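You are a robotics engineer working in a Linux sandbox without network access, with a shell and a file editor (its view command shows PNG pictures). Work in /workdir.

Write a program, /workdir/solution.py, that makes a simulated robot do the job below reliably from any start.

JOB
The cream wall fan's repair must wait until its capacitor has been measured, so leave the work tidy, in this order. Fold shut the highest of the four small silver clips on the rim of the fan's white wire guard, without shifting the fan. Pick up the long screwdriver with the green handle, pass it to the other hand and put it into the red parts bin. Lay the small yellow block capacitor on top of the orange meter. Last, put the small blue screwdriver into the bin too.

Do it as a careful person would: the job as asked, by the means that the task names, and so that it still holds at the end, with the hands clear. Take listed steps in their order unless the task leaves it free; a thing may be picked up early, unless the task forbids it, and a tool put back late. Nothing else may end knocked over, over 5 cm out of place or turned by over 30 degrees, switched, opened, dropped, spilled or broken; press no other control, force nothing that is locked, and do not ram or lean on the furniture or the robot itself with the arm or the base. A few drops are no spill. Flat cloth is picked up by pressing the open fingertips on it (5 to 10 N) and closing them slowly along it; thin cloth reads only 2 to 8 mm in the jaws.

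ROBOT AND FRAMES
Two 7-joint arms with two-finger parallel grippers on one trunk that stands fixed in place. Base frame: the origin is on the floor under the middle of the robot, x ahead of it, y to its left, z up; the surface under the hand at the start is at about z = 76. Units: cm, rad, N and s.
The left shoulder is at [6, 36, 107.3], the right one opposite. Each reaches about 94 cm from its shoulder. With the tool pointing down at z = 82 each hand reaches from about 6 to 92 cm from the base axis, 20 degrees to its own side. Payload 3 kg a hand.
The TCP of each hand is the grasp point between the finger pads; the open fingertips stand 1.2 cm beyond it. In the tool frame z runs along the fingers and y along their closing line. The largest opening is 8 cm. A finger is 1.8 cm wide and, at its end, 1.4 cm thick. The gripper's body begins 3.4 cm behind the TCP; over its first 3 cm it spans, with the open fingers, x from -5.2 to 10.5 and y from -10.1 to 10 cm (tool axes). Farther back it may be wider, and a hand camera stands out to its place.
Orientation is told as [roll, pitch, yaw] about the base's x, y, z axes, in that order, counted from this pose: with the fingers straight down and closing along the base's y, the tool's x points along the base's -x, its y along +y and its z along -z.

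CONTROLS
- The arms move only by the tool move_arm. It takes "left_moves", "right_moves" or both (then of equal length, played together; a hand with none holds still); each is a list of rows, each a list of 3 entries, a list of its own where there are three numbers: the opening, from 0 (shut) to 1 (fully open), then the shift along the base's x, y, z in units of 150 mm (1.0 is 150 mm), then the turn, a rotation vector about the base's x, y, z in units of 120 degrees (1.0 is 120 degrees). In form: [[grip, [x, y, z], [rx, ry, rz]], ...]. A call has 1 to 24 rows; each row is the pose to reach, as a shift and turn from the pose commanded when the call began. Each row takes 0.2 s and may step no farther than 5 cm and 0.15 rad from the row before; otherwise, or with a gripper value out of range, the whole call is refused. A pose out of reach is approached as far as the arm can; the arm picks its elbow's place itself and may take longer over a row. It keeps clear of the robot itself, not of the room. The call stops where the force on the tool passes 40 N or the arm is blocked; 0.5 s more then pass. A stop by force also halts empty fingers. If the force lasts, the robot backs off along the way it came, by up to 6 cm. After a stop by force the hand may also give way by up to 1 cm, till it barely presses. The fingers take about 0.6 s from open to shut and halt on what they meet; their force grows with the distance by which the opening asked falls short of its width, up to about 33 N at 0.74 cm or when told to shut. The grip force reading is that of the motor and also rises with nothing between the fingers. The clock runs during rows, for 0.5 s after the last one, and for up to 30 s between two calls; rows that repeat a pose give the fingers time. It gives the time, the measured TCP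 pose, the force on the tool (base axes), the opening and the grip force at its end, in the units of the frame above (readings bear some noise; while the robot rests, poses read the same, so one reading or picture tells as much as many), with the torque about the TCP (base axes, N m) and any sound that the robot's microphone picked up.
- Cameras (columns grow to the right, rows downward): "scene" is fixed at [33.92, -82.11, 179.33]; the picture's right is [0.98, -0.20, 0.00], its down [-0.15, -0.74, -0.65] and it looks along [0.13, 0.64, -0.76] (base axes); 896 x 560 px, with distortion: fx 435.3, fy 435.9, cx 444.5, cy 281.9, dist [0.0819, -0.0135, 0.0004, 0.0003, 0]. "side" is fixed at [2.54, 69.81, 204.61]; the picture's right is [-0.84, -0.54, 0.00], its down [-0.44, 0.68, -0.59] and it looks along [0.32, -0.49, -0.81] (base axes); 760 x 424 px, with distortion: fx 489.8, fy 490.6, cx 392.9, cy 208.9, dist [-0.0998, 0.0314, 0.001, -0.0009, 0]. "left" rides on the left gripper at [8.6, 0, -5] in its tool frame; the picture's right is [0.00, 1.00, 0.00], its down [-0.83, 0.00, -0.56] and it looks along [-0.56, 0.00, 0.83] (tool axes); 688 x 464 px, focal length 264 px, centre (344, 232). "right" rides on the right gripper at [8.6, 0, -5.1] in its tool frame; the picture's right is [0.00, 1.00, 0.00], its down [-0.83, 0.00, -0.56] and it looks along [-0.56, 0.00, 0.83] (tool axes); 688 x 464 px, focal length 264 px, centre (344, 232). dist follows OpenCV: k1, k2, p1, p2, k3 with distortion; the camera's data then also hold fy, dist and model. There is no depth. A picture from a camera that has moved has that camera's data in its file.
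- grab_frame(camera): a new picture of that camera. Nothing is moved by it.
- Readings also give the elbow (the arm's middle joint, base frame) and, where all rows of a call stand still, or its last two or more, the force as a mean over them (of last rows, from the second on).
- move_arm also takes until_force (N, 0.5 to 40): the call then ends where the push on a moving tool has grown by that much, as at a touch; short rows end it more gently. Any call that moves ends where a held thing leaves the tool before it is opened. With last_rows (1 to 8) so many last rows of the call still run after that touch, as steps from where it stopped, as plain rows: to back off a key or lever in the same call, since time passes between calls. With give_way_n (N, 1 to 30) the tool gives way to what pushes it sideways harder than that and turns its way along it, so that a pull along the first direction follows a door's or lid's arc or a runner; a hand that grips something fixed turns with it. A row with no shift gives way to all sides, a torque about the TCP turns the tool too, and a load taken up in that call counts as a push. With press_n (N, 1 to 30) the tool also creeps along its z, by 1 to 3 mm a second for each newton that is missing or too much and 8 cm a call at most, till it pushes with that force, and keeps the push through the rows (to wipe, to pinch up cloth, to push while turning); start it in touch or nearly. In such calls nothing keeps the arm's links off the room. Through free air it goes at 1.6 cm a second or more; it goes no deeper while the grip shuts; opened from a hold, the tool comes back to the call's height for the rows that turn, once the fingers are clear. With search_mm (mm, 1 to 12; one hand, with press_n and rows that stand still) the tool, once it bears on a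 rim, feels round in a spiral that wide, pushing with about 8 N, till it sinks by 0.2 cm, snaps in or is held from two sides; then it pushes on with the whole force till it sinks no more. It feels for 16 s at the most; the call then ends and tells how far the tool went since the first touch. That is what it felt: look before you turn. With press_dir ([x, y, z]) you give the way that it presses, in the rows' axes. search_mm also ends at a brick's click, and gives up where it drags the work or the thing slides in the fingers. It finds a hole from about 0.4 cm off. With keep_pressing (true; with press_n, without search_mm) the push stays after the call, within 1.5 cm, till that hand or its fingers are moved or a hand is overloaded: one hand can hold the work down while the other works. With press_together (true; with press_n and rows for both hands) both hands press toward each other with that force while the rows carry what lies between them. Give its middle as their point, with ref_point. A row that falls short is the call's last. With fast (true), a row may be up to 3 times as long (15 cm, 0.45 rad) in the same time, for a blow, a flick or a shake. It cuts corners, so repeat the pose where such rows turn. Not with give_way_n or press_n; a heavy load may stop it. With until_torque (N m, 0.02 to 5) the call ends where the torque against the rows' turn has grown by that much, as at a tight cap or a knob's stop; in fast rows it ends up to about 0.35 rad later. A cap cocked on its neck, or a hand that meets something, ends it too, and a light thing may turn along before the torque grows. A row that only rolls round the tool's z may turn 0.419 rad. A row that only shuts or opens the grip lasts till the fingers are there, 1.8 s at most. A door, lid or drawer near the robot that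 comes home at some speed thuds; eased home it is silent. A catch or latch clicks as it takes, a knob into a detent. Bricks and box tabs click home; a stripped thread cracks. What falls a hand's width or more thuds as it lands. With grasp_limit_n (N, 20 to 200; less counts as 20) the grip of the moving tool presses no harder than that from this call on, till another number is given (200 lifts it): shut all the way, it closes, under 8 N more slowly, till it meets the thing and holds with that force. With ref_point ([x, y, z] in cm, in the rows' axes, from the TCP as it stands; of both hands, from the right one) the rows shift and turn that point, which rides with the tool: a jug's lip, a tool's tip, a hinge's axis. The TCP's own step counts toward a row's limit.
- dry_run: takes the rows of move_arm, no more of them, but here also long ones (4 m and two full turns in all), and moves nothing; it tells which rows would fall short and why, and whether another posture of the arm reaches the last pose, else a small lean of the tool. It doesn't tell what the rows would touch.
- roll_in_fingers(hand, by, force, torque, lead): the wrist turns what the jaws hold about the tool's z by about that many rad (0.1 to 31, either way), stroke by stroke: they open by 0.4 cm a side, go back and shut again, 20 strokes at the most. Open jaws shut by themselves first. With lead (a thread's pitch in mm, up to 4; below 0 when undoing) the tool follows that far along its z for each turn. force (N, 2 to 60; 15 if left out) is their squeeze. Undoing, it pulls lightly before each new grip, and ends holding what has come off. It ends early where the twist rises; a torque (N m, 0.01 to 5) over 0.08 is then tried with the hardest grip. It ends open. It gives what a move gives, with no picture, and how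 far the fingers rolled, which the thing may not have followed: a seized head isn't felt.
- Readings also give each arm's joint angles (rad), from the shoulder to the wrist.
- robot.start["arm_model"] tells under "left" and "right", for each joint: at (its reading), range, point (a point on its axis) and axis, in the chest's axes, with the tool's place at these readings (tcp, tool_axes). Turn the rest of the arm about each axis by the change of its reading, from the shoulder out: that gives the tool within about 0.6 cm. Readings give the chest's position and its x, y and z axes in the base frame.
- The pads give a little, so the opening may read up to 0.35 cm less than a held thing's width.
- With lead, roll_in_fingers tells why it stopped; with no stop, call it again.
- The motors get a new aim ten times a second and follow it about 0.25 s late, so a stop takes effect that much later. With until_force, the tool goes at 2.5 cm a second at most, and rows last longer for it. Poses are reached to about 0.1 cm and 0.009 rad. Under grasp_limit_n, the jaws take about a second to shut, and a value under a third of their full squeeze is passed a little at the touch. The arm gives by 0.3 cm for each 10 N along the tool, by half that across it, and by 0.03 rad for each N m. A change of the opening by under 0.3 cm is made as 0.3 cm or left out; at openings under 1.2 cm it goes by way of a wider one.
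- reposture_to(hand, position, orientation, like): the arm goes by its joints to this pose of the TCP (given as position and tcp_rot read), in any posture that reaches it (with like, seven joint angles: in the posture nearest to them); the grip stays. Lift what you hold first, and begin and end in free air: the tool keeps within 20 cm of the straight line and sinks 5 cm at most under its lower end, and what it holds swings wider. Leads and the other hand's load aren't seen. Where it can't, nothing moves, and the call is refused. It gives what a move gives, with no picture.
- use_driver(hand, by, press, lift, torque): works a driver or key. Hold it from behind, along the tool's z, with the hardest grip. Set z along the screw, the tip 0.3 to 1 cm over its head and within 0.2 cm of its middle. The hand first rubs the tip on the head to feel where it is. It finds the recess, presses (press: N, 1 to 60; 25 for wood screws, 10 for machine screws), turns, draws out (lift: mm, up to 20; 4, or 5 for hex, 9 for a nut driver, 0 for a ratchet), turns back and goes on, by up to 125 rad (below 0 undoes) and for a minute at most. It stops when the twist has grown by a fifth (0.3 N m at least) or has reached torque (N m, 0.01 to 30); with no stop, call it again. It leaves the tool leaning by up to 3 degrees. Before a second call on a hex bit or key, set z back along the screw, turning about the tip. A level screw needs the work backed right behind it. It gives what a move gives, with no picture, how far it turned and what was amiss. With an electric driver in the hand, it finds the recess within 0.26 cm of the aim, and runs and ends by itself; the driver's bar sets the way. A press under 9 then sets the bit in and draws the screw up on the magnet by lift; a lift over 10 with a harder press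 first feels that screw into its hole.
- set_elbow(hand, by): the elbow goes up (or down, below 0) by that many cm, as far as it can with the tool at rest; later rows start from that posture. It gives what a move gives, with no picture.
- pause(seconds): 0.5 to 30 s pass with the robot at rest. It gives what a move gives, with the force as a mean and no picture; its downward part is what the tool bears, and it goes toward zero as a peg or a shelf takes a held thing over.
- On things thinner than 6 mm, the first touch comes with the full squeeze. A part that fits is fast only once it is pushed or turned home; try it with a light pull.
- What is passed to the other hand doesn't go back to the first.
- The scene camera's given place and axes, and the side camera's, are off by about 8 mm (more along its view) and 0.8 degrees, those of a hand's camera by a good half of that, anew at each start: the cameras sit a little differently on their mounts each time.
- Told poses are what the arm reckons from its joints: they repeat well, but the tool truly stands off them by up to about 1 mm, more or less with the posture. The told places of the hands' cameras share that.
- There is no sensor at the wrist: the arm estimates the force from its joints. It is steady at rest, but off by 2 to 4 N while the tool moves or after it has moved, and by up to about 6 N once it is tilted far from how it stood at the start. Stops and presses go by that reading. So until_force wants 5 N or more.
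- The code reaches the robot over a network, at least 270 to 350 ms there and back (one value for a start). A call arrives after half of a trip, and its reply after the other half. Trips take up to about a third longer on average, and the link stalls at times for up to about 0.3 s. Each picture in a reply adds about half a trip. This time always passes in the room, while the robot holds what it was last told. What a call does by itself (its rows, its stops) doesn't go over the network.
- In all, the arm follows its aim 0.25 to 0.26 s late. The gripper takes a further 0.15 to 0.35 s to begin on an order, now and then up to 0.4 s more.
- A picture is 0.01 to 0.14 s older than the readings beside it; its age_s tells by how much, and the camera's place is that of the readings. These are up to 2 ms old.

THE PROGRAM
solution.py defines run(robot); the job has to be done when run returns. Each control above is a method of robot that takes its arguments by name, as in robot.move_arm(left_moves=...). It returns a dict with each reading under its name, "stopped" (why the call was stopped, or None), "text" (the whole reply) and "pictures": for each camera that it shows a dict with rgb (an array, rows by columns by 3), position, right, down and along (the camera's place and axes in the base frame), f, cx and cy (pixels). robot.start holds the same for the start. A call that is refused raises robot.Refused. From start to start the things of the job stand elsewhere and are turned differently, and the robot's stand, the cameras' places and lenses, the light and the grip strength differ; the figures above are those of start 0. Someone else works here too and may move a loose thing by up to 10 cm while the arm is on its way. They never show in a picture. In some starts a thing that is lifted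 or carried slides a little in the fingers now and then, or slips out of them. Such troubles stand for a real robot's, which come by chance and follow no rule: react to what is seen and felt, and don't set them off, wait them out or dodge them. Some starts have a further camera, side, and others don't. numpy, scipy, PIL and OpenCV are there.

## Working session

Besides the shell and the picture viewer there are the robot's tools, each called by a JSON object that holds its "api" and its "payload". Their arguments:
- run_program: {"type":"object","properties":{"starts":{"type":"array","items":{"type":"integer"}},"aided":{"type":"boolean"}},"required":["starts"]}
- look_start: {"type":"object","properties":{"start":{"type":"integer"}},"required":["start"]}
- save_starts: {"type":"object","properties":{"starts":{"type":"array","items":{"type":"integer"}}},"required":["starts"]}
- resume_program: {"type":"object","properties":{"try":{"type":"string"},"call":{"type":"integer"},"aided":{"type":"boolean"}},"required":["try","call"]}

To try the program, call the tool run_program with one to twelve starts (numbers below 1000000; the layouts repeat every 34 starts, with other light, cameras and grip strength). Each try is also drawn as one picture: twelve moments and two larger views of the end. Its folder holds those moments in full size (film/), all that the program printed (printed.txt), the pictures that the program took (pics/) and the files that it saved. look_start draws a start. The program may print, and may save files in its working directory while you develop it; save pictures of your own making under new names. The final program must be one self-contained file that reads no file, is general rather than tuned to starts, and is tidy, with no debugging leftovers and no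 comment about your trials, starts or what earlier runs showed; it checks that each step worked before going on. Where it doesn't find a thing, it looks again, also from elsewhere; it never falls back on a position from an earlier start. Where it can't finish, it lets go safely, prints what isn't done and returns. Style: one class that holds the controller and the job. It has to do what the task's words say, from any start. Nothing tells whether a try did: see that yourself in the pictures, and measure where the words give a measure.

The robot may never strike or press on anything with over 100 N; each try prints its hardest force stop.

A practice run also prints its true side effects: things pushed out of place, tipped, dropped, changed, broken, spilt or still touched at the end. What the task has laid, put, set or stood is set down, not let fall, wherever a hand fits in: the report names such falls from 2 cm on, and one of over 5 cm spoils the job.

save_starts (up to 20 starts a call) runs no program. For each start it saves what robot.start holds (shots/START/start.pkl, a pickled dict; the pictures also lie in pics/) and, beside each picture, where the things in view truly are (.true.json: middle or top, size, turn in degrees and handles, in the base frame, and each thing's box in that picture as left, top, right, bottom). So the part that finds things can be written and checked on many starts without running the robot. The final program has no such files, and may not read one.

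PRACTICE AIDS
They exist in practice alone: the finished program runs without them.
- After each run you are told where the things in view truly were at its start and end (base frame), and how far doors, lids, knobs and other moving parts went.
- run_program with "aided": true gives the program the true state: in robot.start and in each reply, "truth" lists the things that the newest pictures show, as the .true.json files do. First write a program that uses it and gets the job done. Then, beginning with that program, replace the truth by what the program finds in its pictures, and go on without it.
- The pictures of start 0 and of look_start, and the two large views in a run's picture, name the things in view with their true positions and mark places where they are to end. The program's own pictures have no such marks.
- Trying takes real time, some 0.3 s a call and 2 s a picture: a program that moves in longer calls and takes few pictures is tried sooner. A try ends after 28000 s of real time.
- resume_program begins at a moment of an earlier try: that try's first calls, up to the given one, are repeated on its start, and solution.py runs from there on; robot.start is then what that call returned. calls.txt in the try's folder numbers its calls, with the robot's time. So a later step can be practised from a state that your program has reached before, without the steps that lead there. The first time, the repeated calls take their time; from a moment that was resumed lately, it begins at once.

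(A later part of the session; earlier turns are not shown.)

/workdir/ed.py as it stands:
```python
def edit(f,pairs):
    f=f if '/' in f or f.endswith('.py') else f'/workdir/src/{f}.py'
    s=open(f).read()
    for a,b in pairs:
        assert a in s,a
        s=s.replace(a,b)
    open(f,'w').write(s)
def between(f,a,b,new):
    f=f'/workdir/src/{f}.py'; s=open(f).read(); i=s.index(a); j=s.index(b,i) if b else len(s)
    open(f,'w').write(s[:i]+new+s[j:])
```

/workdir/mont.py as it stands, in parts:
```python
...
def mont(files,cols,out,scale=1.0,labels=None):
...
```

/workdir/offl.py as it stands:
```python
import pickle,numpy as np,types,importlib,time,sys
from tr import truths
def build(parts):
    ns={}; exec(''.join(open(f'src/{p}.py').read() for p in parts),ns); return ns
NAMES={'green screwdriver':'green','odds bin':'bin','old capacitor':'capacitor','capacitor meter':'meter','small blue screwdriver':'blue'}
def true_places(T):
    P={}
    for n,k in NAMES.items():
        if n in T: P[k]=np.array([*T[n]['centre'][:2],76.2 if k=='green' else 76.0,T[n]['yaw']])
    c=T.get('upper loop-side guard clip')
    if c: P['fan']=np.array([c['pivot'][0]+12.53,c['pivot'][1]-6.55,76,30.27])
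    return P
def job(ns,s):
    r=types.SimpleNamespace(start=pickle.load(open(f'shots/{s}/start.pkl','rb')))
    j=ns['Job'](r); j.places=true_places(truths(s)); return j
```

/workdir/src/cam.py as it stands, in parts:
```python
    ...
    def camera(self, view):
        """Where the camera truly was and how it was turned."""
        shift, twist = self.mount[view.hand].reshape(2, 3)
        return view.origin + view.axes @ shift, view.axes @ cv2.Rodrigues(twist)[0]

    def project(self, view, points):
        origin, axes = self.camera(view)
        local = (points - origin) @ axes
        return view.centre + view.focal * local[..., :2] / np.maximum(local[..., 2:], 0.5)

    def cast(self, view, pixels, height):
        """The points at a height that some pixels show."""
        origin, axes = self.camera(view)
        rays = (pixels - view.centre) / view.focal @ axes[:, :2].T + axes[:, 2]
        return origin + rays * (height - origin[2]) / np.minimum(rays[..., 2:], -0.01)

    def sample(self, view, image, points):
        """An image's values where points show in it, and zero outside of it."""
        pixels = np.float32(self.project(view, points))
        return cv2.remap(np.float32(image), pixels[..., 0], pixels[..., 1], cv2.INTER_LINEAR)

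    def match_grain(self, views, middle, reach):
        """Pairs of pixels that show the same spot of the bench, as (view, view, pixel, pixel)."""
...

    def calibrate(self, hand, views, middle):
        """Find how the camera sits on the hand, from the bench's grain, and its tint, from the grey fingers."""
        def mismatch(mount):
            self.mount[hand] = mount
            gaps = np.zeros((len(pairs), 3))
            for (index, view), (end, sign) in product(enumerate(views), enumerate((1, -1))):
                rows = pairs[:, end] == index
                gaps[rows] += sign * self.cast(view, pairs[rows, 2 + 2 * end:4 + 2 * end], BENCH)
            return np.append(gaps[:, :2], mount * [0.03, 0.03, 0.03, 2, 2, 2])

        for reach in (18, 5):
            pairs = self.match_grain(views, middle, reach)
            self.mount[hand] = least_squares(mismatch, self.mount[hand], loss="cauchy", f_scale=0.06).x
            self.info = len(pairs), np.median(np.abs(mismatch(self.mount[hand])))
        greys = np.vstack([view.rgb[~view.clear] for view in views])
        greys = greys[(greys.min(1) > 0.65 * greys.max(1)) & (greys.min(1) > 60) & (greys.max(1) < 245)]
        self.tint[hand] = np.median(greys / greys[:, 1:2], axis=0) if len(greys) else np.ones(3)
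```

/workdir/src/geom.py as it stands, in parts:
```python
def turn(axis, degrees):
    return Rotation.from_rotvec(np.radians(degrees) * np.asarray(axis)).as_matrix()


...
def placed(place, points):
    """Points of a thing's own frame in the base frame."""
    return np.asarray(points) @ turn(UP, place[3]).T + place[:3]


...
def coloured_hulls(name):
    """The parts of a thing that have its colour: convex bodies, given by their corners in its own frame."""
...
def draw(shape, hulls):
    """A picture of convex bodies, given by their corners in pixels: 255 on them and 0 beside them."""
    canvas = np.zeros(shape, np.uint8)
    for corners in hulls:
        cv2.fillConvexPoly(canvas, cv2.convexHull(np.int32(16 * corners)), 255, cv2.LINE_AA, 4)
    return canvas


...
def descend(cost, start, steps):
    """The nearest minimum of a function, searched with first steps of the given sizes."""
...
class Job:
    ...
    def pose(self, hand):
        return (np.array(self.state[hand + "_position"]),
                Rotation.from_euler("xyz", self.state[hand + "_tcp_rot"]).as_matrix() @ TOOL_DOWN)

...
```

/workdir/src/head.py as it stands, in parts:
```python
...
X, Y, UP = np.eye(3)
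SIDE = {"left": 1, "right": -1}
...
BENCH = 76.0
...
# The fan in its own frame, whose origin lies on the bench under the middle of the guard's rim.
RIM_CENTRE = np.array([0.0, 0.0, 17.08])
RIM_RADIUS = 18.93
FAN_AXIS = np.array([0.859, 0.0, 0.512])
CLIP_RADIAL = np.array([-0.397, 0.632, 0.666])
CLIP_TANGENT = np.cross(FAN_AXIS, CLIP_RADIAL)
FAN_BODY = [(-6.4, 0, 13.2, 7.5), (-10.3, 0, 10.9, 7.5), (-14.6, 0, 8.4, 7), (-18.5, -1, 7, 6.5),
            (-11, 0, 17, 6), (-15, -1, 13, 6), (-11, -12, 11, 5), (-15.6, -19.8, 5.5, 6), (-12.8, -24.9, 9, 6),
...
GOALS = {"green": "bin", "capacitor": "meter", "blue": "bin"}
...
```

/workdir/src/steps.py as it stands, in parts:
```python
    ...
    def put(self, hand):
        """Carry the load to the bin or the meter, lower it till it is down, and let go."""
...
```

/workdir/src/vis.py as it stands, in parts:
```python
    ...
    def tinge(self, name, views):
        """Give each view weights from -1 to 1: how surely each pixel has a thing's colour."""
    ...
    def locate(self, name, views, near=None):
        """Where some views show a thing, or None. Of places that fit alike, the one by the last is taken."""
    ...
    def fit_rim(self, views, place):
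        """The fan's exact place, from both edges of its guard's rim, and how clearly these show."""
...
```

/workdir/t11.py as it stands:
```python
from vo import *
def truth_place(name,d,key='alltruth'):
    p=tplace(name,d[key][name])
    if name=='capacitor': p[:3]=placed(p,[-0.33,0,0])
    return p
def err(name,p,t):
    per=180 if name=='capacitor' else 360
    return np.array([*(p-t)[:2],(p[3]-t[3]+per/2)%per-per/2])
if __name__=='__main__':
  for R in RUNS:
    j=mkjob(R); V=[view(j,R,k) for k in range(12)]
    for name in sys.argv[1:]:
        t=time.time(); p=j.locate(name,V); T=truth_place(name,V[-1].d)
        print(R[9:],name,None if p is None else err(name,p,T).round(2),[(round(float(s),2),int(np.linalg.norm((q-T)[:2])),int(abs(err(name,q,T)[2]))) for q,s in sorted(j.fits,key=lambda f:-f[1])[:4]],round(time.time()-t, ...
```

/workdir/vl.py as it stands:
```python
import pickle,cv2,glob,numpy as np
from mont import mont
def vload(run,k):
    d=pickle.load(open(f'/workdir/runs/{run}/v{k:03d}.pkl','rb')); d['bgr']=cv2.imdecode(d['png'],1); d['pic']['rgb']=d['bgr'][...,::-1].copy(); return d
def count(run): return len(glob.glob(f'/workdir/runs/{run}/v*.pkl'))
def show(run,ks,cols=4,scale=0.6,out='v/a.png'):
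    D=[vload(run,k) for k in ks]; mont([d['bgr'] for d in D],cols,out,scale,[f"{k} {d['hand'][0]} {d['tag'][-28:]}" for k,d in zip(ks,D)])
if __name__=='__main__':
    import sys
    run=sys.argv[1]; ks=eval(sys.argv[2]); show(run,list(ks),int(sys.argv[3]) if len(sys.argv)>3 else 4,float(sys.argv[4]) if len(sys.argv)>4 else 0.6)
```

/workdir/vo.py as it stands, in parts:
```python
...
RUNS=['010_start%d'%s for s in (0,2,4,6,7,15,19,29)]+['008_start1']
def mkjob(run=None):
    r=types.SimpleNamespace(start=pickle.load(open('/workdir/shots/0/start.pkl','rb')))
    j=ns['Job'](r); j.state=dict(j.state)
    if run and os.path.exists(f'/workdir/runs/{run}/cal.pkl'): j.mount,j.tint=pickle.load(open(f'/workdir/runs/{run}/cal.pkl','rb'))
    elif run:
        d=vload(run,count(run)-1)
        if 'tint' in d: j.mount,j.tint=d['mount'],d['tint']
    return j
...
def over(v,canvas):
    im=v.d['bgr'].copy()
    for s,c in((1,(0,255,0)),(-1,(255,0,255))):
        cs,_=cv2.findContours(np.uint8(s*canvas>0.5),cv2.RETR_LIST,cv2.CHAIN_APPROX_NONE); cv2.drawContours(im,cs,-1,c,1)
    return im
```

View /workdir/v/a.png

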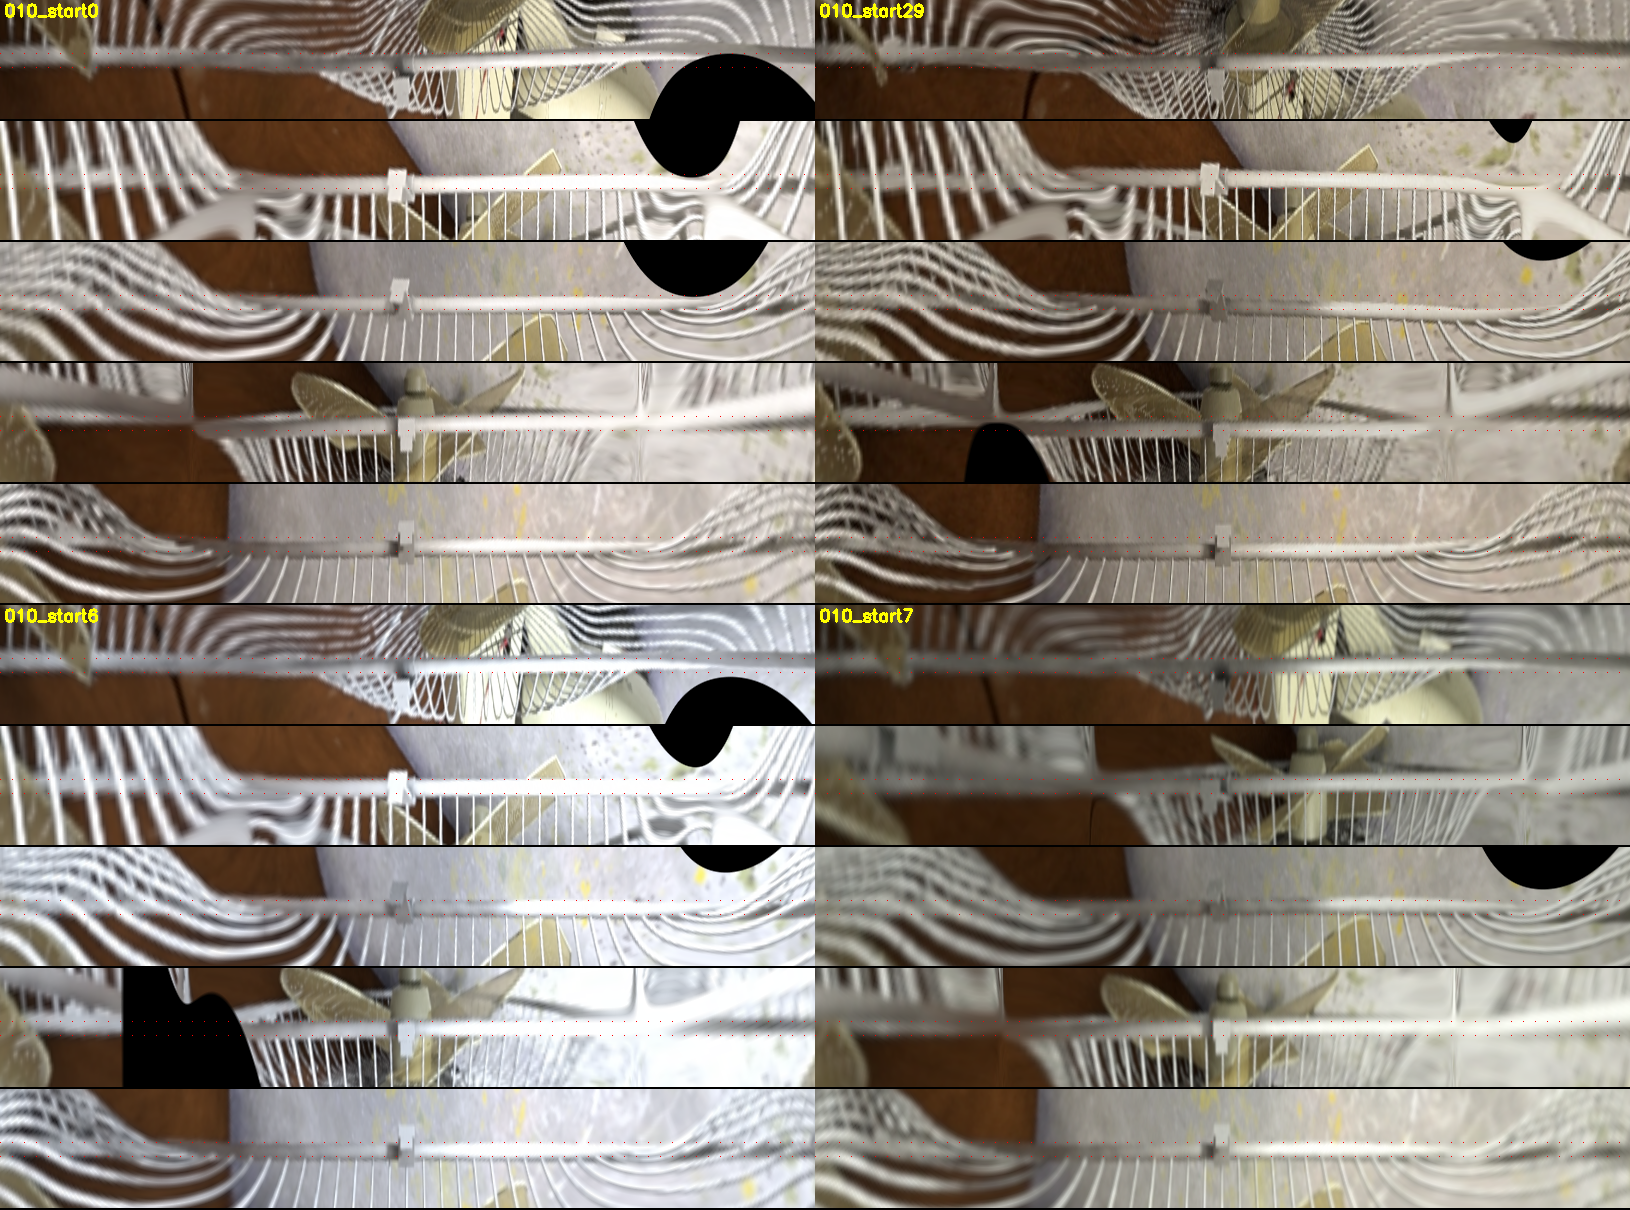

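```bash
cd /workdir && python3 - <<'EOF'
from ed import *
between('vis','    def fit_rim',None,'''    def fit_rim(self, views, place):
        """The fan's exact place, from both edges of its guard's rim, and how clearly these show."""
        hinge = RIM_CENTRE + RIM_RADIUS * CLIP_RADIAL
        spokes = np.array([turn(FAN_AXIS, angle) @ CLIP_RADIAL for angle in np.linspace(-100, 100, 120)])
        rim = RIM_CENTRE + RIM_RADIUS * spokes + self.dbg(spokes)
        probes = []
        for view in views:
            rays = rim - (self.camera(view)[0] - place[:3]) @ turn(UP, place[3])
            rays /= np.linalg.norm(rays, axis=1, keepdims=True)
            across = np.cross(rays, np.cross(FAN_AXIS, spokes))
            across /= np.linalg.norm(across, axis=1, keepdims=True)
            in_front = np.sum(rays * spokes, axis=1) < np.where(rays @ FAN_AXIS > -0.15, -0.3, 1)
            probes.append((view, np.log(view.rgb[..., 2] + 15) * view.clear, in_front,
                           np.vstack([rim + offset * across - hinge for offset in (-0.34, -0.1, 0.34, 0.1)])))

        def clarity(poses):
            total = np.zeros(len(poses))
            turns = Rotation.from_rotvec(np.outer(poses[:, 3], UP), degrees=True).as_matrix()
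            for view, shade, in_front, points in probes:
                shades = self.sample(view, shade, points @ turns.transpose(0, 2, 1) + poses[:, None, :3])
                shades = shades.reshape(len(poses), 2, 2, -1)
                steps = np.tanh(3 * (shades[:, :, 1] - shades[:, :, 0])) * (shades > 2.7).all(2) * in_front
                edges = steps.reshape(len(poses), 2, -1, 6).mean(3)
                total += (np.abs(edges.sum(1)) + edges.sum(1) / 2 + np.abs(edges).min(1)).mean(1) / len(views)
            return total

        shifts = [(x, y, 0, 0) for x, y in product(np.arange(-4.5, 4.6, 0.25), repeat=2)]
        grids = [np.append(placed(place, hinge), place[3] + spin) + shifts for spin in np.arange(-7.5, 8, 1.5)]
        starts = [grid[clarity(grid).argmax()] for grid in grids]
        ends = np.array([descend(lambda pose: -clarity(pose[None])[0], start, (0.2, 0.2, self.dz, 1)) for start in starts])
        best = ends[clarity(ends).argmax()]
        self.fits = ends, clarity(ends); self.clarity = clarity
        return np.append(placed(best, -hinge), best[3]), clarity(best[None])[0]
''')
EOF
cat > t13.py <<'EOF'
from t11 import *
H=RIM_CENTRE+RIM_RADIUS*CLIP_RADIAL
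np.random.seed(0)
for R in RUNS:
    j=mkjob(R); V=[view(j,R,k) for k in range(12,18)]; T=truth_place('fan',V[-1].d); F=turn(UP,T[3])@np.c_[FAN_AXIS,CLIP_RADIAL,CLIP_TANGENT]
    j.dbg=lambda s:0.13*UP; j.dz=float(sys.argv[1])
    for VV in(V[:4],):
        t=time.time(); p,c=j.fit_rim(VV,T+np.random.uniform(-1,1,4)*[2.5,2.5,0,4]); e,cs=j.fits
        G=np.array([np.append(placed(T,H),T[3])+[x,y,0,s] for x in np.arange(-3,3,.2) for y in np.arange(-3,3,.2) for s in range(-4,5) if np.hypot(x,y)>0.7])
        print(R[9:],len(VV),'art',((placed(p,H)-placed(T,H))@F).round(2),'dz %.2f yaw %.1f'%(p[2]-76,p[3]-T[3]),'c %.2f'%c,'next %.2f'%(j.clarity(G).max()),round(time.time()-t,1))
EOF
python3 t13.py 0 > o1.txt & python3 t13.py 0.1 > o2.txt; wait; cat o1.txt o2.txt
```

```text
0 4 art [-0.1   0.03  0.06] dz 0.00 yaw 0.5 c 1.33 next 0.93 12.4
2 4 art [-0.03 -0.02  0.06] dz 0.00 yaw -0.1 c 1.12 next 0.86 10.2
4 4 art [ 0.    0.03 -0.05] dz 0.00 yaw -0.6 c 1.25 next 0.86 10.8
6 4 art [-0.07 -0.04  0.12] dz 0.00 yaw 0.4 c 1.07 next 0.72 12.2
7 4 art [-0.03 -0.09  0.14] dz 0.00 yaw 0.5 c 1.08 next 0.82 9.6
15 4 art [-0.   -0.    0.01] dz 0.00 yaw -0.5 c 1.25 next 0.94 9.6
19 4 art [-0.13  0.01  0.11] dz 0.00 yaw 0.4 c 1.20 next 0.92 12.4
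29 4 art [-0.12  0.08  0.01] dz 0.00 yaw 0.4 c 1.01 next 0.89 10.7
1 4 art [-0.07 -0.06  0.13] dz 0.00 yaw 0.8 c 1.21 next 0.83 9.7
0 4 art [-0.11  0.01  0.04] dz -0.02 yaw 0.5 c 1.34 next 0.93 12.5
2 4 art [-0.03  0.1   0.13] dz 0.12 yaw 0.1 c 1.17 next 0.86 10.2
4 4 art [0.02 0.12 0.03] dz 0.11 yaw -0.4 c 1.32 next 0.86 10.9
6 4 art [-0.07 -0.03  0.12] dz 0.01 yaw 0.4 c 1.08 next 0.72 12.0
7 4 art [-0.04  0.06  0.18] dz 0.12 yaw 0.7 c 1.13 next 0.82 9.4
15 4 art [0.02 0.05 0.1 ] dz 0.09 yaw -0.5 c 1.26 next 0.94 9.3
19 4 art [-0.12  0.03  0.14] dz 0.03 yaw 0.4 c 1.21 next 0.92 13.1
29 4 art [-0.1   0.19 -0.02] dz 0.06 yaw 0.4 c 1.01 next 0.89 10.4
1 4 art [-0.05 -0.03  0.17] dz 0.04 yaw 0.9 c 1.22 next 0.83 10.2
```

```bash
cd /workdir && python3 - <<'EOF'
from ed import *
edit('head',[("RIM_CENTRE = np.array([0.0, 0.0, 17.08])","RIM_CENTRE = np.array([0.0, 0.0, 17.21])"),("CLIP_RADIAL =","CLIP_HINGE = np.array([-7.52, 11.96, 29.69])\nCLIP_RADIAL ="),("CLIP_TANGENT = np.cross(FAN_AXIS, CLIP_RADIAL)\n","")])
edit('vis',[("        hinge = RIM_CENTRE + RIM_RADIUS * CLIP_RADIAL\n",""),(" + self.dbg(spokes)",""),("across - hinge","across - CLIP_HINGE"),("placed(place, hinge)","placed(place, CLIP_HINGE)"),("placed(best, -hinge)","placed(best, -CLIP_HINGE)"),("self.dz","0"),("; self.clarity = clarity",""),("np.arange(-4.5, 4.6, 0.25)","np.arange(-4.5, 4.6, 0.3)"),("np.arange(-7.5, 8, 1.5)","range(-8, 9, 2)")])
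EOF
cat > t15.py <<'EOF'
from t11 import *
np.random.seed(0)
def cases(R):
    stage='green'; last=None
    for k in range(19,count(R)):
        d=vload(R,k); tag=d['tag']
        if 'bring' in tag and stage=='green': stage='capacitor'
        if stage=='capacitor' and last and 'bring.confirm' in last and 'confirm' not in tag: stage='blue'
        last=tag
        if 'check_load' in tag or tag.endswith('hand_over'): continue
        name=GOALS[stage] if '.put.' in tag else stage
        if name in d['truth']: yield k,name,tag
if __name__=='__main__':
  for R in sys.argv[2:]:
    j=mkjob(R)
    for k,name,tag in cases(R):
        if name not in sys.argv[1].split(','): continue
        v=view(j,R,k); T=truth_place(name,v.d); near=T+np.random.uniform(-1,1,4)*[0.7,0.7,0,4]
        if 'confirm' in tag: near=v.d['places'][GOALS[name]]+[0,0,3.6 if name=='capacitor' else 0.7,0]
        t=time.time(); p=j.locate(name,[v],near); F=sorted(j.fits,key=lambda f:-f[1])
        e=err(name,F[0][0] if p is None else p,T)
        print(R[9:],k,name,'.'.join(tag.split('.')[-2:])[:9],'z%.0f'%(v.d['poses'][v.hand][0][2]-76),'None' if p is None else '',*e.round(2),'s',*['%.2f'%s for _,s in F[:3]],'%.0fs'%(time.time()-t))
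EOF
R="010_start0 010_start6 010_start7 010_start15 010_start19 010_start29"; python3 t15.py green,capacitor,blue $R > o1.txt & python3 t15.py bin,meter $R > o2.txt; wait; sort -k3,4 -s o1.txt o2.txt
```

```text
0 27 bin put.still z28  -0.46 0.19 0.92 s 0.74 0.74 0.74 3s
0 28 bin put.still z10  -6.42 -0.77 6.5 s 0.91 0s
0 44 bin put.still z22  -0.21 0.52 0.38 s 0.77 0.77 0.77 3s
0 45 bin put.still z4  -18.1 5.91 -35.79 s 0.74 0.73 0.73 3s
6 27 bin put.still z28  -0.08 0.21 0.36 s 0.79 0.79 0.79 3s
6 28 bin put.still z10  3.37 -1.1 -84.49 s 0.87 0.78 0.78 5s
6 41 bin put.still z22  0.25 0.12 -0.04 s 0.83 0s
6 42 bin put.still z4  0.21 -1.55 0.33 s 0.97 0s
7 27 bin put.still z27  0.11 0.08 -0.05 s 0.77 0.77 0.77 3s
7 28 bin put.still z10  2.77 -2.97 -37.11 s 0.83 0s
7 44 bin put.still z22  0.13 0.91 -1.09 s 0.81 0s
7 45 bin put.still z22  0.16 0.8 -1.04 s 0.81 0s
7 47 bin put.still z22  0.14 0.79 -1.08 s 0.81 0s
7 48 bin put.still z22  0.15 0.83 -0.14 s 0.80 0s
7 50 bin put.still z22  0.14 0.82 -0.19 s 0.81 0s
7 51 bin put.still z22  0.14 0.86 -0.06 s 0.81 0s
7 53 bin put.still z22  0.11 0.87 -0.04 s 0.80 0s
7 54 bin put.still z22  0.15 0.84 0.02 s 0.80 0.80 0.80 2s
7 56 bin put.still z22  0.14 0.82 -0.08 s 0.80 0s
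7 57 bin put.still z22  0.15 0.9 -0.07 s 0.80 0.80 0.80 2s
7 59 bin put.still z22  0.11 0.85 -0.16 s 0.79 0.79 0.79 3s
7 60 bin put.still z4  -2.65 -0.27 -0.16 s 0.75 0.68 0.64 2s
15 27 bin put.still z28  0.08 0.01 -0.12 s 0.76 0.76 0.76 3s
15 28 bin put.still z10  -0.67 -6.81 -7.11 s 0.86 0s
15 44 bin put.still z22  0.42 -0.14 -0.39 s 0.87 0s
15 45 bin put.still z22  0.43 -0.06 -0.36 s 0.87 0s
15 47 bin put.still z22  0.44 -0.04 -0.31 s 0.87 0s
15 48 bin put.still z22  0.46 -0.07 -0.37 s 0.87 0s
15 50 bin put.still z22  0.43 -0.06 -0.38 s 0.87 0s
15 51 bin put.still z22  0.35 -0.09 -0.28 s 0.88 0s
15 53 bin put.still z22  0.35 -0.11 -0.3 s 0.88 0s
15 54 bin put.still z22  0.39 -0.13 -0.29 s 0.88 0s
15 56 bin put.still z22  0.38 -0.12 -0.3 s 0.88 0s
15 57 bin put.still z22  0.41 -0.11 -0.25 s 0.88 0s
15 59 bin put.still z22  0.42 -0.14 -0.3 s 0.88 0s
15 60 bin put.still z22  0.37 -0.15 0.01 s 0.88 0s
15 62 bin put.still z22  0.36 -0.13 0.06 s 0.88 0s
15 63 bin put.still z22  0.41 -0.08 0.11 s 0.88 0s
15 65 bin put.still z22  0.42 -0.04 0.09 s 0.88 0s
15 66 bin put.still z22  0.4 -0.13 0.27 s 0.88 0s
15 68 bin put.still z22  0.39 -0.11 0.22 s 0.89 0s
15 69 bin put.still z22  0.38 -0.1 0.26 s 0.89 0s
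15 71 bin put.still z22  0.43 -0.11 0.31 s 0.88 0s
15 72 bin put.still z22  0.44 -0.05 0.24 s 0.89 0s
15 74 bin put.still z22  0.43 -0.06 0.3 s 0.89 0s
15 75 bin put.still z22  0.45 -0.06 0.33 s 0.89 0s
15 77 bin put.still z22  0.47 -0.06 0.26 s 0.89 0s
15 78 bin put.still z22  0.33 -0.09 0.37 s 0.89 0s
15 80 bin put.still z22  0.35 -0.1 0.35 s 0.89 0s
15 81 bin put.still z22  0.39 -0.08 0.38 s 0.89 0s
15 83 bin put.still z22  0.37 -0.09 0.34 s 0.89 0s
15 84 bin put.still z22  0.41 -0.12 0.4 s 0.89 0s
15 86 bin put.still z22  0.46 -0.14 0.44 s 0.89 0s
15 87 bin put.still z22  0.38 -0.11 -0.3 s 0.89 0s
15 89 bin put.still z22  0.36 -0.07 -0.22 s 0.89 0s
15 90 bin put.still z22  0.39 -0.1 -0.26 s 0.89 0s
19 27 bin put.still z28  -0.08 0.12 0.29 s 0.73 0.73 0.73 3s
19 28 bin put.still z10  0.12 -4.19 3.24 s 0.86 0s
19 41 bin put.still z22  0.3 -0.38 0.39 s 0.81 0s
19 42 bin put.still z4  0.3 -0.12 0.01 s 0.97 0s
29 27 bin put.still z28  -0.04 0.18 0.01 s 0.73 0.73 0.73 3s
29 28 bin put.still z10  -4.13 0.02 3.05 s 0.82 0s
29 44 bin put.still z22  0.04 0.36 0.33 s 0.80 0.80 0.80 3s
29 45 bin put.still z4  -7.0 4.16 -8.86 s 0.62 1s
0 46 blue confirm.l z27  -0.09 0.2 1.62 s 0.76 0.76 0.65 7s
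6 43 blue confirm.l z27  -0.0 -0.08 -0.64 s 0.75 0.74 0.62 6s
7 61 blue confirm.l z27  0.2 0.25 -2.96 s 0.66 0.59 0.58 5s
19 43 blue confirm.l z27  0.18 0.18 0.35 s 0.75 0.74 0.64 6s
29 46 blue confirm.l z27  -0.19 0.05 0.15 s 0.83 0.83 0.69 6s
0 40 blue find.look z28  -0.09 -0.04 0.48 s 0.94 0s
6 37 blue find.look z28  -0.2 -0.05 -0.56 s 0.91 0s
7 40 blue find.look z28  0.22 -0.1 -1.68 s 0.94 0s
15 40 blue find.look z28  -0.02 0.1 -0.68 s 0.86 0s
19 37 blue find.look z28  0.06 0.07 -0.07 s 0.88 0s
29 40 blue find.look z28  -0.07 0.0 0.6 s 0.90 0s
0 41 blue pick.stil z16  0.02 0.01 -0.49 s 0.95 0s
0 42 blue pick.stil z2  -0.07 -0.03 -0.35 s 0.83 0s
6 38 blue pick.stil z16  -0.26 0.02 0.12 s 0.94 0s
6 39 blue pick.stil z2  -0.24 0.05 0.04 s 0.73 0.73 0.73 6s
7 41 blue pick.stil z16  0.05 -0.09 -0.25 s 0.94 0s
7 42 blue pick.stil z1  0.28 -0.11 -2.59 s 0.65 0.65 0.64 6s
15 41 blue pick.stil z16  0.14 -0.01 0.44 s 0.93 0s
15 42 blue pick.stil z2  0.2 0.16 3.51 s 0.66 0.65 0.64 6s
19 38 blue pick.stil z16  0.03 -0.03 -1.22 s 0.90 0s
19 39 blue pick.stil z2  -0.23 -0.03 1.55 s 0.65 0.65 0.65 6s
29 41 blue pick.stil z16  -0.08 0.13 -0.51 s 0.93 0s
29 42 blue pick.stil z2  -0.23 0.13 2.7 s 0.77 0.77 0.77 6s
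0 39 capacitor confirm.l z30  0.04 0.04 -1.19 s 0.95 0s
6 36 capacitor confirm.l z30  -0.14 -0.06 -1.3 s 0.95 0s
7 39 capacitor confirm.l z30  0.09 -0.03 0.2 s 0.95 0s
15 39 capacitor confirm.l z30  0.08 0.12 0.17 s 0.93 0s
19 36 capacitor confirm.l z30  -0.11 -0.01 -0.03 s 0.98 0s
29 39 capacitor confirm.l z30  -0.11 -0.08 1.05 s 0.97 0s
0 30 capacitor find.look z28  0.03 0.04 -0.57 s 0.97 0s
6 30 capacitor find.look z28  -0.16 0.0 0.41 s 0.80 0.80 0.37 6s
7 30 capacitor find.look z28  0.03 -0.03 -0.03 s 0.80 0s
15 30 capacitor find.look z28  0.1 0.11 -0.21 s 0.96 0s
19 30 capacitor find.look z28  0.01 0.02 -0.1 s 0.76 0.76 0.76 7s
29 30 capacitor find.look z28  -0.21 0.05 -0.3 s 0.78 0.78 0.78 7s
0 31 capacitor pick.stil z16  -0.11 0.11 -0.06 s 0.94 0s
0 32 capacitor pick.stil z2  -0.05 0.11 -0.25 s 0.93 0s
0 33 capacitor pick.stil z16  -0.17 0.01 -0.85 s 0.94 0s
0 34 capacitor pick.stil z16  -0.17 0.05 -0.34 s 0.93 0s
0 35 capacitor pick.stil z2  -0.14 0.1 -1.71 s 0.87 0s
6 31 capacitor pick.stil z16  -0.1 -0.0 0.9 s 0.96 0s
6 32 capacitor pick.stil z2  -0.11 0.06 0.49 s 0.93 0s
7 31 capacitor pick.stil z16  0.04 0.06 -0.53 s 0.94 0s
7 32 capacitor pick.stil z2  0.07 0.1 0.2 s 0.82 0s
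15 31 capacitor pick.stil z16  0.07 0.16 -0.64 s 0.94 0s
15 32 capacitor pick.stil z2  0.2 0.18 -6.44 s 0.81 0s
15 33 capacitor pick.stil z16  0.17 0.17 -0.43 s 0.93 0s
15 34 capacitor pick.stil z16  0.04 0.01 0.56 s 0.94 0s
15 35 capacitor pick.stil z2  0.07 0.02 -1.32 s 0.89 0s
19 31 capacitor pick.stil z16  -0.33 0.08 0.72 s 0.92 0s
19 32 capacitor pick.stil z2  -0.29 0.03 2.15 s 0.84 0s
29 31 capacitor pick.stil z16  -0.28 0.1 -0.79 s 0.96 0s
29 32 capacitor pick.stil z2  -0.34 -0.0 -0.51 s 0.86 0s
29 33 capacitor pick.stil z16  -0.26 -0.05 -0.12 s 0.94 0s
29 34 capacitor pick.stil z16  -0.15 0.06 -0.39 s 0.96 0s
29 35 capacitor pick.stil z2  -0.11 0.34 -0.69 s 0.89 0s
0 29 green confirm.l z27  -0.15 0.02 0.0 s 0.90 0s
6 29 green confirm.l z27  0.01 -0.18 0.57 s 0.88 0s
7 29 green confirm.l z27  -0.07 -0.04 -0.22 s 0.85 0s
15 29 green confirm.l z27  0.01 -0.09 -0.59 s 0.96 0s
19 29 green confirm.l z27  0.01 -0.22 0.94 s 0.96 0.96 0.76 2s
29 29 green confirm.l z27  -0.18 0.23 0.36 s 0.89 0s
0 19 green find.look z28  -0.12 0.05 0.11 s 1.05 0s
6 19 green find.look z28  -0.13 -0.09 0.76 s 1.07 0s
7 19 green find.look z28  -0.04 -0.11 -0.57 s 1.06 0s
15 19 green find.look z29  0.03 0.01 0.15 s 1.06 0s
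19 19 green find.look z28  -0.01 -0.0 0.42 s 1.06 0s
29 19 green find.look z27  -0.29 0.15 0.47 s 1.05 0s
0 20 green pick.stil z16  -0.08 0.06 0.17 s 1.06 0s
0 21 green pick.stil z2  -0.08 0.04 0.16 s 0.96 0s
6 20 green pick.stil z16  -0.11 -0.09 0.74 s 1.06 0s
6 21 green pick.stil z2  0.01 -0.07 0.65 s 0.96 0s
7 20 green pick.stil z16  0.03 -0.13 -0.3 s 1.06 0s
7 21 green pick.stil z2  0.11 -0.15 -0.38 s 0.99 0s
15 20 green pick.stil z16  0.07 0.05 0.59 s 1.05 0s
15 21 green pick.stil z2  0.04 0.03 0.34 s 0.97 0s
19 20 green pick.stil z16  0.04 -0.06 0.31 s 1.06 0s
19 21 green pick.stil z2  0.16 -0.06 0.39 s 0.99 0s
29 20 green pick.stil z16  -0.13 0.18 0.38 s 1.05 0s
29 21 green pick.stil z2  -0.06 0.23 0.26 s 0.85 0s
0 37 meter put.still z23  -0.12 0.14 0.6 s 0.91 0s
0 38 meter put.still z5  -8.94 11.47 -66.75 s 0.85 0.78 0.68 3s
6 34 meter put.still z24  -0.15 -0.14 0.43 s 0.89 0s
6 35 meter put.still z6  -0.09 -0.11 0.44 s 0.81 0s
7 34 meter put.still z23  0.12 0.05 -1.32 s 0.90 0s
7 35 meter put.still z23  0.12 0.04 -1.51 s 0.90 0s
7 37 meter put.still z23  0.12 0.03 -1.48 s 0.90 0s
7 38 meter put.still z5  0.17 0.23 -0.46 s 0.86 0s
15 37 meter put.still z24  0.07 -0.06 0.12 s 0.74 0.74 0.34 2s
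15 38 meter put.still z6  0.0 -0.09 -0.14 s 0.65 0.49 0.39 2s
19 34 meter put.still z24 None -2.37 -50.84 109.79 s 0.51 0.49 0.42 2s
19 35 meter put.still z7  -0.04 -0.77 0.65 s 0.82 0s
29 37 meter put.still z23  -0.18 -0.07 0.0 s 0.96 0s
29 38 meter put.still z5  -0.39 0.17 -0.03 s 0.60 0.60 0.59 2s
```

```bash
cd /workdir && cat > t16.py <<'EOF'
from t11 import *
ims=[];lab=[]
for R,k,name in eval(sys.argv[1]):
    R=R if isinstance(R,str) else '010_start%d'%R
    j=mkjob(R); v=view(j,R,k); T=truth_place(name,v.d); j.tinge(name,[v]); c=draw(v.clear.shape,j.project(v,placed(T,coloured_hulls(name))))/255
    ims.append(over(v,c)); v.d['bgr']=np.uint8(np.dstack([127+127*v.weights]*3)); ims.append(over(v,c)); lab+=[f'{R[4:]}/{k}','']
mont(ims,4,'v/a.png',0.62,lab)
EOF
python3 t16.py "[(19,34,'meter'),(0,38,'meter'),(15,37,'meter'),(29,38,'meter'),(7,44,'bin'),(15,44,'bin'),(0,27,'bin'),(19,41,'bin')]"
```

```text
(no output)
```

View /workdir/v/a.png

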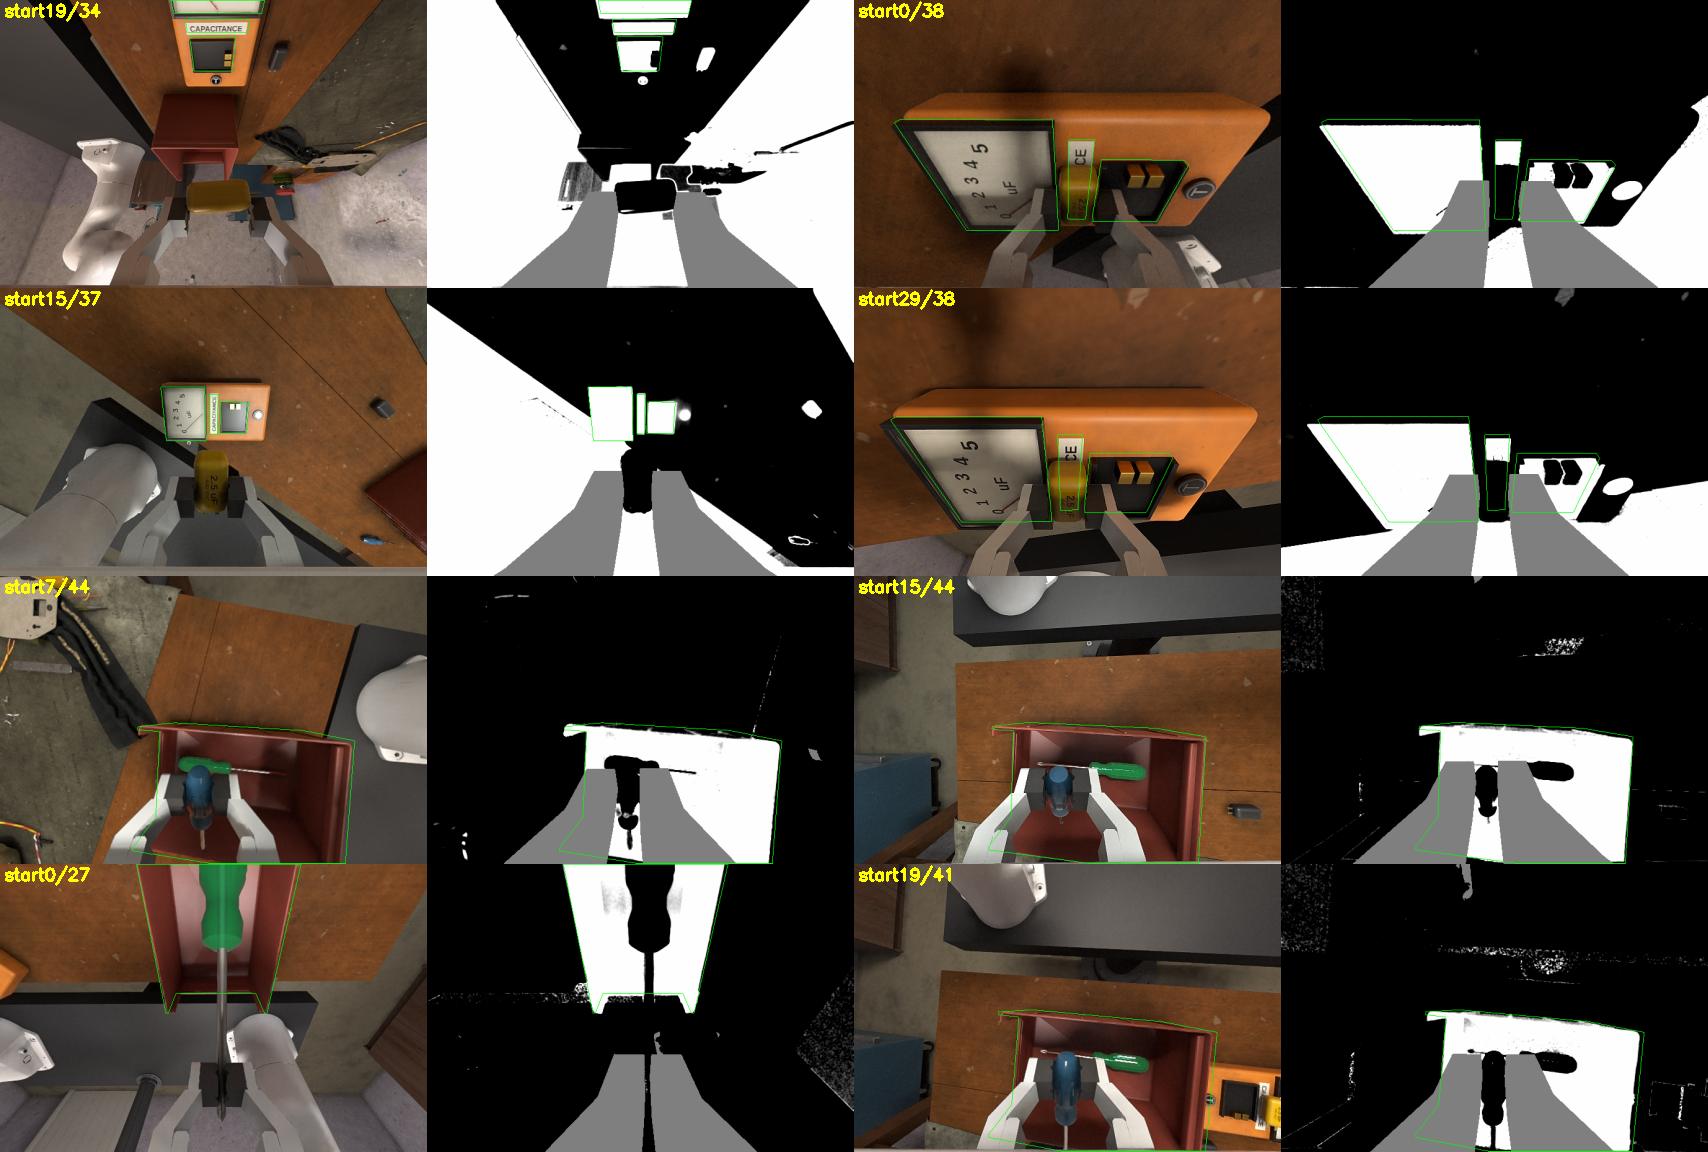

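```bash
cd /workdir && python3 - <<'EOF'
from ed import *
edit('head',[("HOVER =","PAD_CORNER = np.array([0.9, 0.85, -0.6])\nHOVER =")])
between('cam','    def calibrate',None,'''    def pad_corners(self, views):
        """The corners where the dark pads meet the pale fingers: their places in the last view, and their pixels."""
        view, (p, rot) = views[-1], self.pose(views[-1].hand)
        shade = np.log(np.mean([each.rgb for each in views], (0, 3)) + 15)
        edges = np.linspace(0.15, 1, 10)[:, None, None] * [(0, 0, 1.3), (0, -0.75, -0.85)]
        paler = np.array([(0, 0.04, 0), (0, 0.03, -0.026)])
        shifts = np.array([(0, y, z) for y, z in product(np.arange(-1.6, 1.6, 0.025), repeat=2)])
        corners, pixels = [], []
        for side in (-1, 1):
            corner, axes = PAD_CORNER + self.state[view.hand + "_grip_width"] / 2 * Y, (rot * (1, side, 1)).T
            pale, dark = [self.sample(view, shade, (corner + shifts[:, None] + line.reshape(-1, 3)) @ axes + p)
                          for line in (edges + paler, edges - paler)]
            contrast = np.maximum((pale - dark).reshape(len(shifts), -1, 2).mean(1), 0).prod(1)
            corners.append(corner @ axes + p)
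            pixels.append(self.project(view, corners[-1] + shifts[contrast.argmax()] @ axes))
            self.dbg.append(shifts[contrast.argmax()][1:])
        return np.array(corners), np.array(pixels)

    def calibrate(self, hand, views, middle):
        """Find how the camera sits on the hand, from the bench's grain and the fingers, and find its tint."""
        def mismatch(mount):
            self.mount[hand] = mount
            gaps = np.zeros((len(pairs), 3))
            for (index, view), (end, sign) in product(enumerate(views), enumerate((1, -1))):
                rows = pairs[:, end] == index
                gaps[rows] += sign * self.cast(view, pairs[rows, 2 + 2 * end:4 + 2 * end], BENCH)
            pads = np.tile(0.04 * (self.project(views[-1], corners) - pixels).ravel(), self.padw)
            return np.concatenate([gaps[:, :2].ravel(), pads, mount * [0.03, 0.03, 0.03, 2, 2, 2]])

        for reach in (18, 5):
            pairs = self.match_grain(views, middle, reach)
            corners, pixels = self.pad_corners(views)
            self.mount[hand] = least_squares(mismatch, self.mount[hand], loss="cauchy", f_scale=0.06).x
            self.info = len(pairs), np.median(np.abs(mismatch(self.mount[hand])))
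        greys = np.vstack([view.rgb[~view.clear] for view in views])
        greys = greys[(greys.min(1) > 0.65 * greys.max(1)) & (greys.min(1) > 60) & (greys.max(1) < 245)]
        self.tint[hand] = np.median(greys / greys[:, 1:2], axis=0) if len(greys) else np.ones(3)
''')
EOF
cat > t17.py <<'EOF'
from vo import *
A=[]
for run in RUNS:
    j=mkjob(run)
    for h,ks in(('right',range(2,7)),('left',range(7,12))):
        j.dbg=[]; j.pad_corners([view(j,run,k) for k in ks]); A.append(np.ravel(j.dbg)); print(run,h,A[-1].round(2))
print(np.mean(A,0).round(3),np.std(A,0).round(3))
EOF
python3 t17.py
```

```text
010_start0 right [ 0.02  0.15 -0.1   0.17]
010_start0 left [-0.1   0.2  -0.03  0.25]
010_start2 right [-0.03  0.2   0.02  0.15]
010_start2 left [ 0.02  0.17 -0.    0.15]
010_start4 right [ 0.07  0.22 -0.08  0.2 ]
010_start4 left [ 0.05  0.15 -0.    0.15]
010_start6 right [-0.05  0.15  0.2   0.2 ]
010_start6 left [-0.05  0.22  0.1   0.27]
010_start7 right [0.05 0.4  0.05 0.22]
010_start7 left [-0.18  0.2   0.02  0.22]
010_start15 right [ 0.02  0.25 -0.03  0.25]
010_start15 left [0.12 0.17 0.02 0.07]
010_start19 right [-0.15  0.35  0.05  0.35]
010_start19 left [-0.08  0.27 -0.05  0.32]
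010_start29 right [ 0.17  0.05  0.17 -0.  ]
010_start29 left [ 0.12  0.35 -0.08  0.35]
008_start1 right [-0.    0.42 -0.03  0.42]
008_start1 left [-0.18  0.32  0.15  0.42]
[-0.007  0.237  0.024  0.233] [0.1   0.096 0.084 0.11 ]
```

```bash
cd /workdir && sed -i 's/PAD_CORNER = np.array(\[0.9, 0.85, -0.6\])/PAD_CORNER = np.array([0.9, 0.86, -0.365])/' src/head.py && cat > t18.py <<'EOF'
from t15 import *
W=int(sys.argv[1]); E={}; med=[]
for R in RUNS:
    j=mkjob(); j.dbg=[]; j.padw=W
    for h,ks in(('right',range(2,7)),('left',range(7,12))):
        j.calibrate(h,[view(j,R,k) for k in ks],np.array([43,20.*SIDE[h],76])); med.append(j.info[1])
    if len(sys.argv)>2: pickle.dump((j.mount,j.tint),open(f'runs/{R}/cal.pkl','wb'))
    for k,name,tag in cases(R):
        if name in('bin','meter') or 'confirm' in tag: continue
        v=view(j,R,k); T=truth_place(name,v.d); j.tinge(name,[v]); p,s=j.fit(name,[v],T)
        z=v.d['poses'][v.hand][0][2]-76
        if name=='blue' and z<5: continue
        E.setdefault('find' if z>20 else 'hover' if z>5 else 'down',[]).append((p-T)[:2])
    V=[view(j,R,k) for k in range(12,16)]; T=truth_place('fan',V[-1].d); F=turn(UP,T[3])@np.c_[FAN_AXIS,CLIP_RADIAL]
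    p,c=j.fit_rim(V,T); E.setdefault('rim',[]).append((placed(p,CLIP_HINGE)-placed(T,CLIP_HINGE))@F); E.setdefault('clar',[]).append([c,c])
print(W,np.mean(med).round(4),{k:(np.mean(e,0).round(2).tolist(),np.std(e,0).round(2).tolist(),np.abs(e).max().round(2)) for k,e in E.items()})
EOF
(python3 t18.py 0; python3 t18.py 10) & (python3 t18.py 40 save; python3 t18.py 150); wait
```

```text
0 0.0431 {'find': ([0.02, 0.05], [0.16, 0.1], np.float64(0.38)), 'hover': ([-0.05, 0.03], [0.13, 0.08], np.float64(0.33)), 'down': ([-0.0, 0.05], [0.16, 0.11], np.float64(0.34)), 'rim': ([-0.06, 0.02], [0.05, 0.08], np.float64(0.21)), 'clar': ([1.17, 1.17], [0.1, 0.1], np.float64(1.35))}
40 0.036 {'find': ([0.0, 0.03], [0.11, 0.08], np.float64(0.27)), 'hover': ([-0.04, 0.03], [0.12, 0.08], np.float64(0.25)), 'down': ([-0.0, 0.04], [0.14, 0.09], np.float64(0.32)), 'rim': ([-0.07, 0.01], [0.04, 0.04], np.float64(0.12)), 'clar': ([1.19, 1.19], [0.08, 0.08], np.float64(1.36))}
10 0.0419 {'find': ([0.01, 0.03], [0.13, 0.07], np.float64(0.26)), 'hover': ([-0.05, 0.03], [0.12, 0.07], np.float64(0.27)), 'down': ([-0.01, 0.03], [0.14, 0.09], np.float64(0.37)), 'rim': ([-0.06, 0.01], [0.05, 0.05], np.float64(0.13)), 'clar': ([1.2, 1.2], [0.09, 0.09], np.float64(1.36))}
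150 0.0166 {'find': ([-0.0, 0.04], [0.1, 0.09], np.float64(0.3)), 'hover': ([-0.04, 0.03], [0.12, 0.08], np.float64(0.25)), 'down': ([-0.01, 0.04], [0.14, 0.1], np.float64(0.34)), 'rim': ([-0.07, 0.02], [0.05, 0.04], np.float64(0.14)), 'clar': ([1.18, 1.18], [0.08, 0.08], np.float64(1.34))}
```

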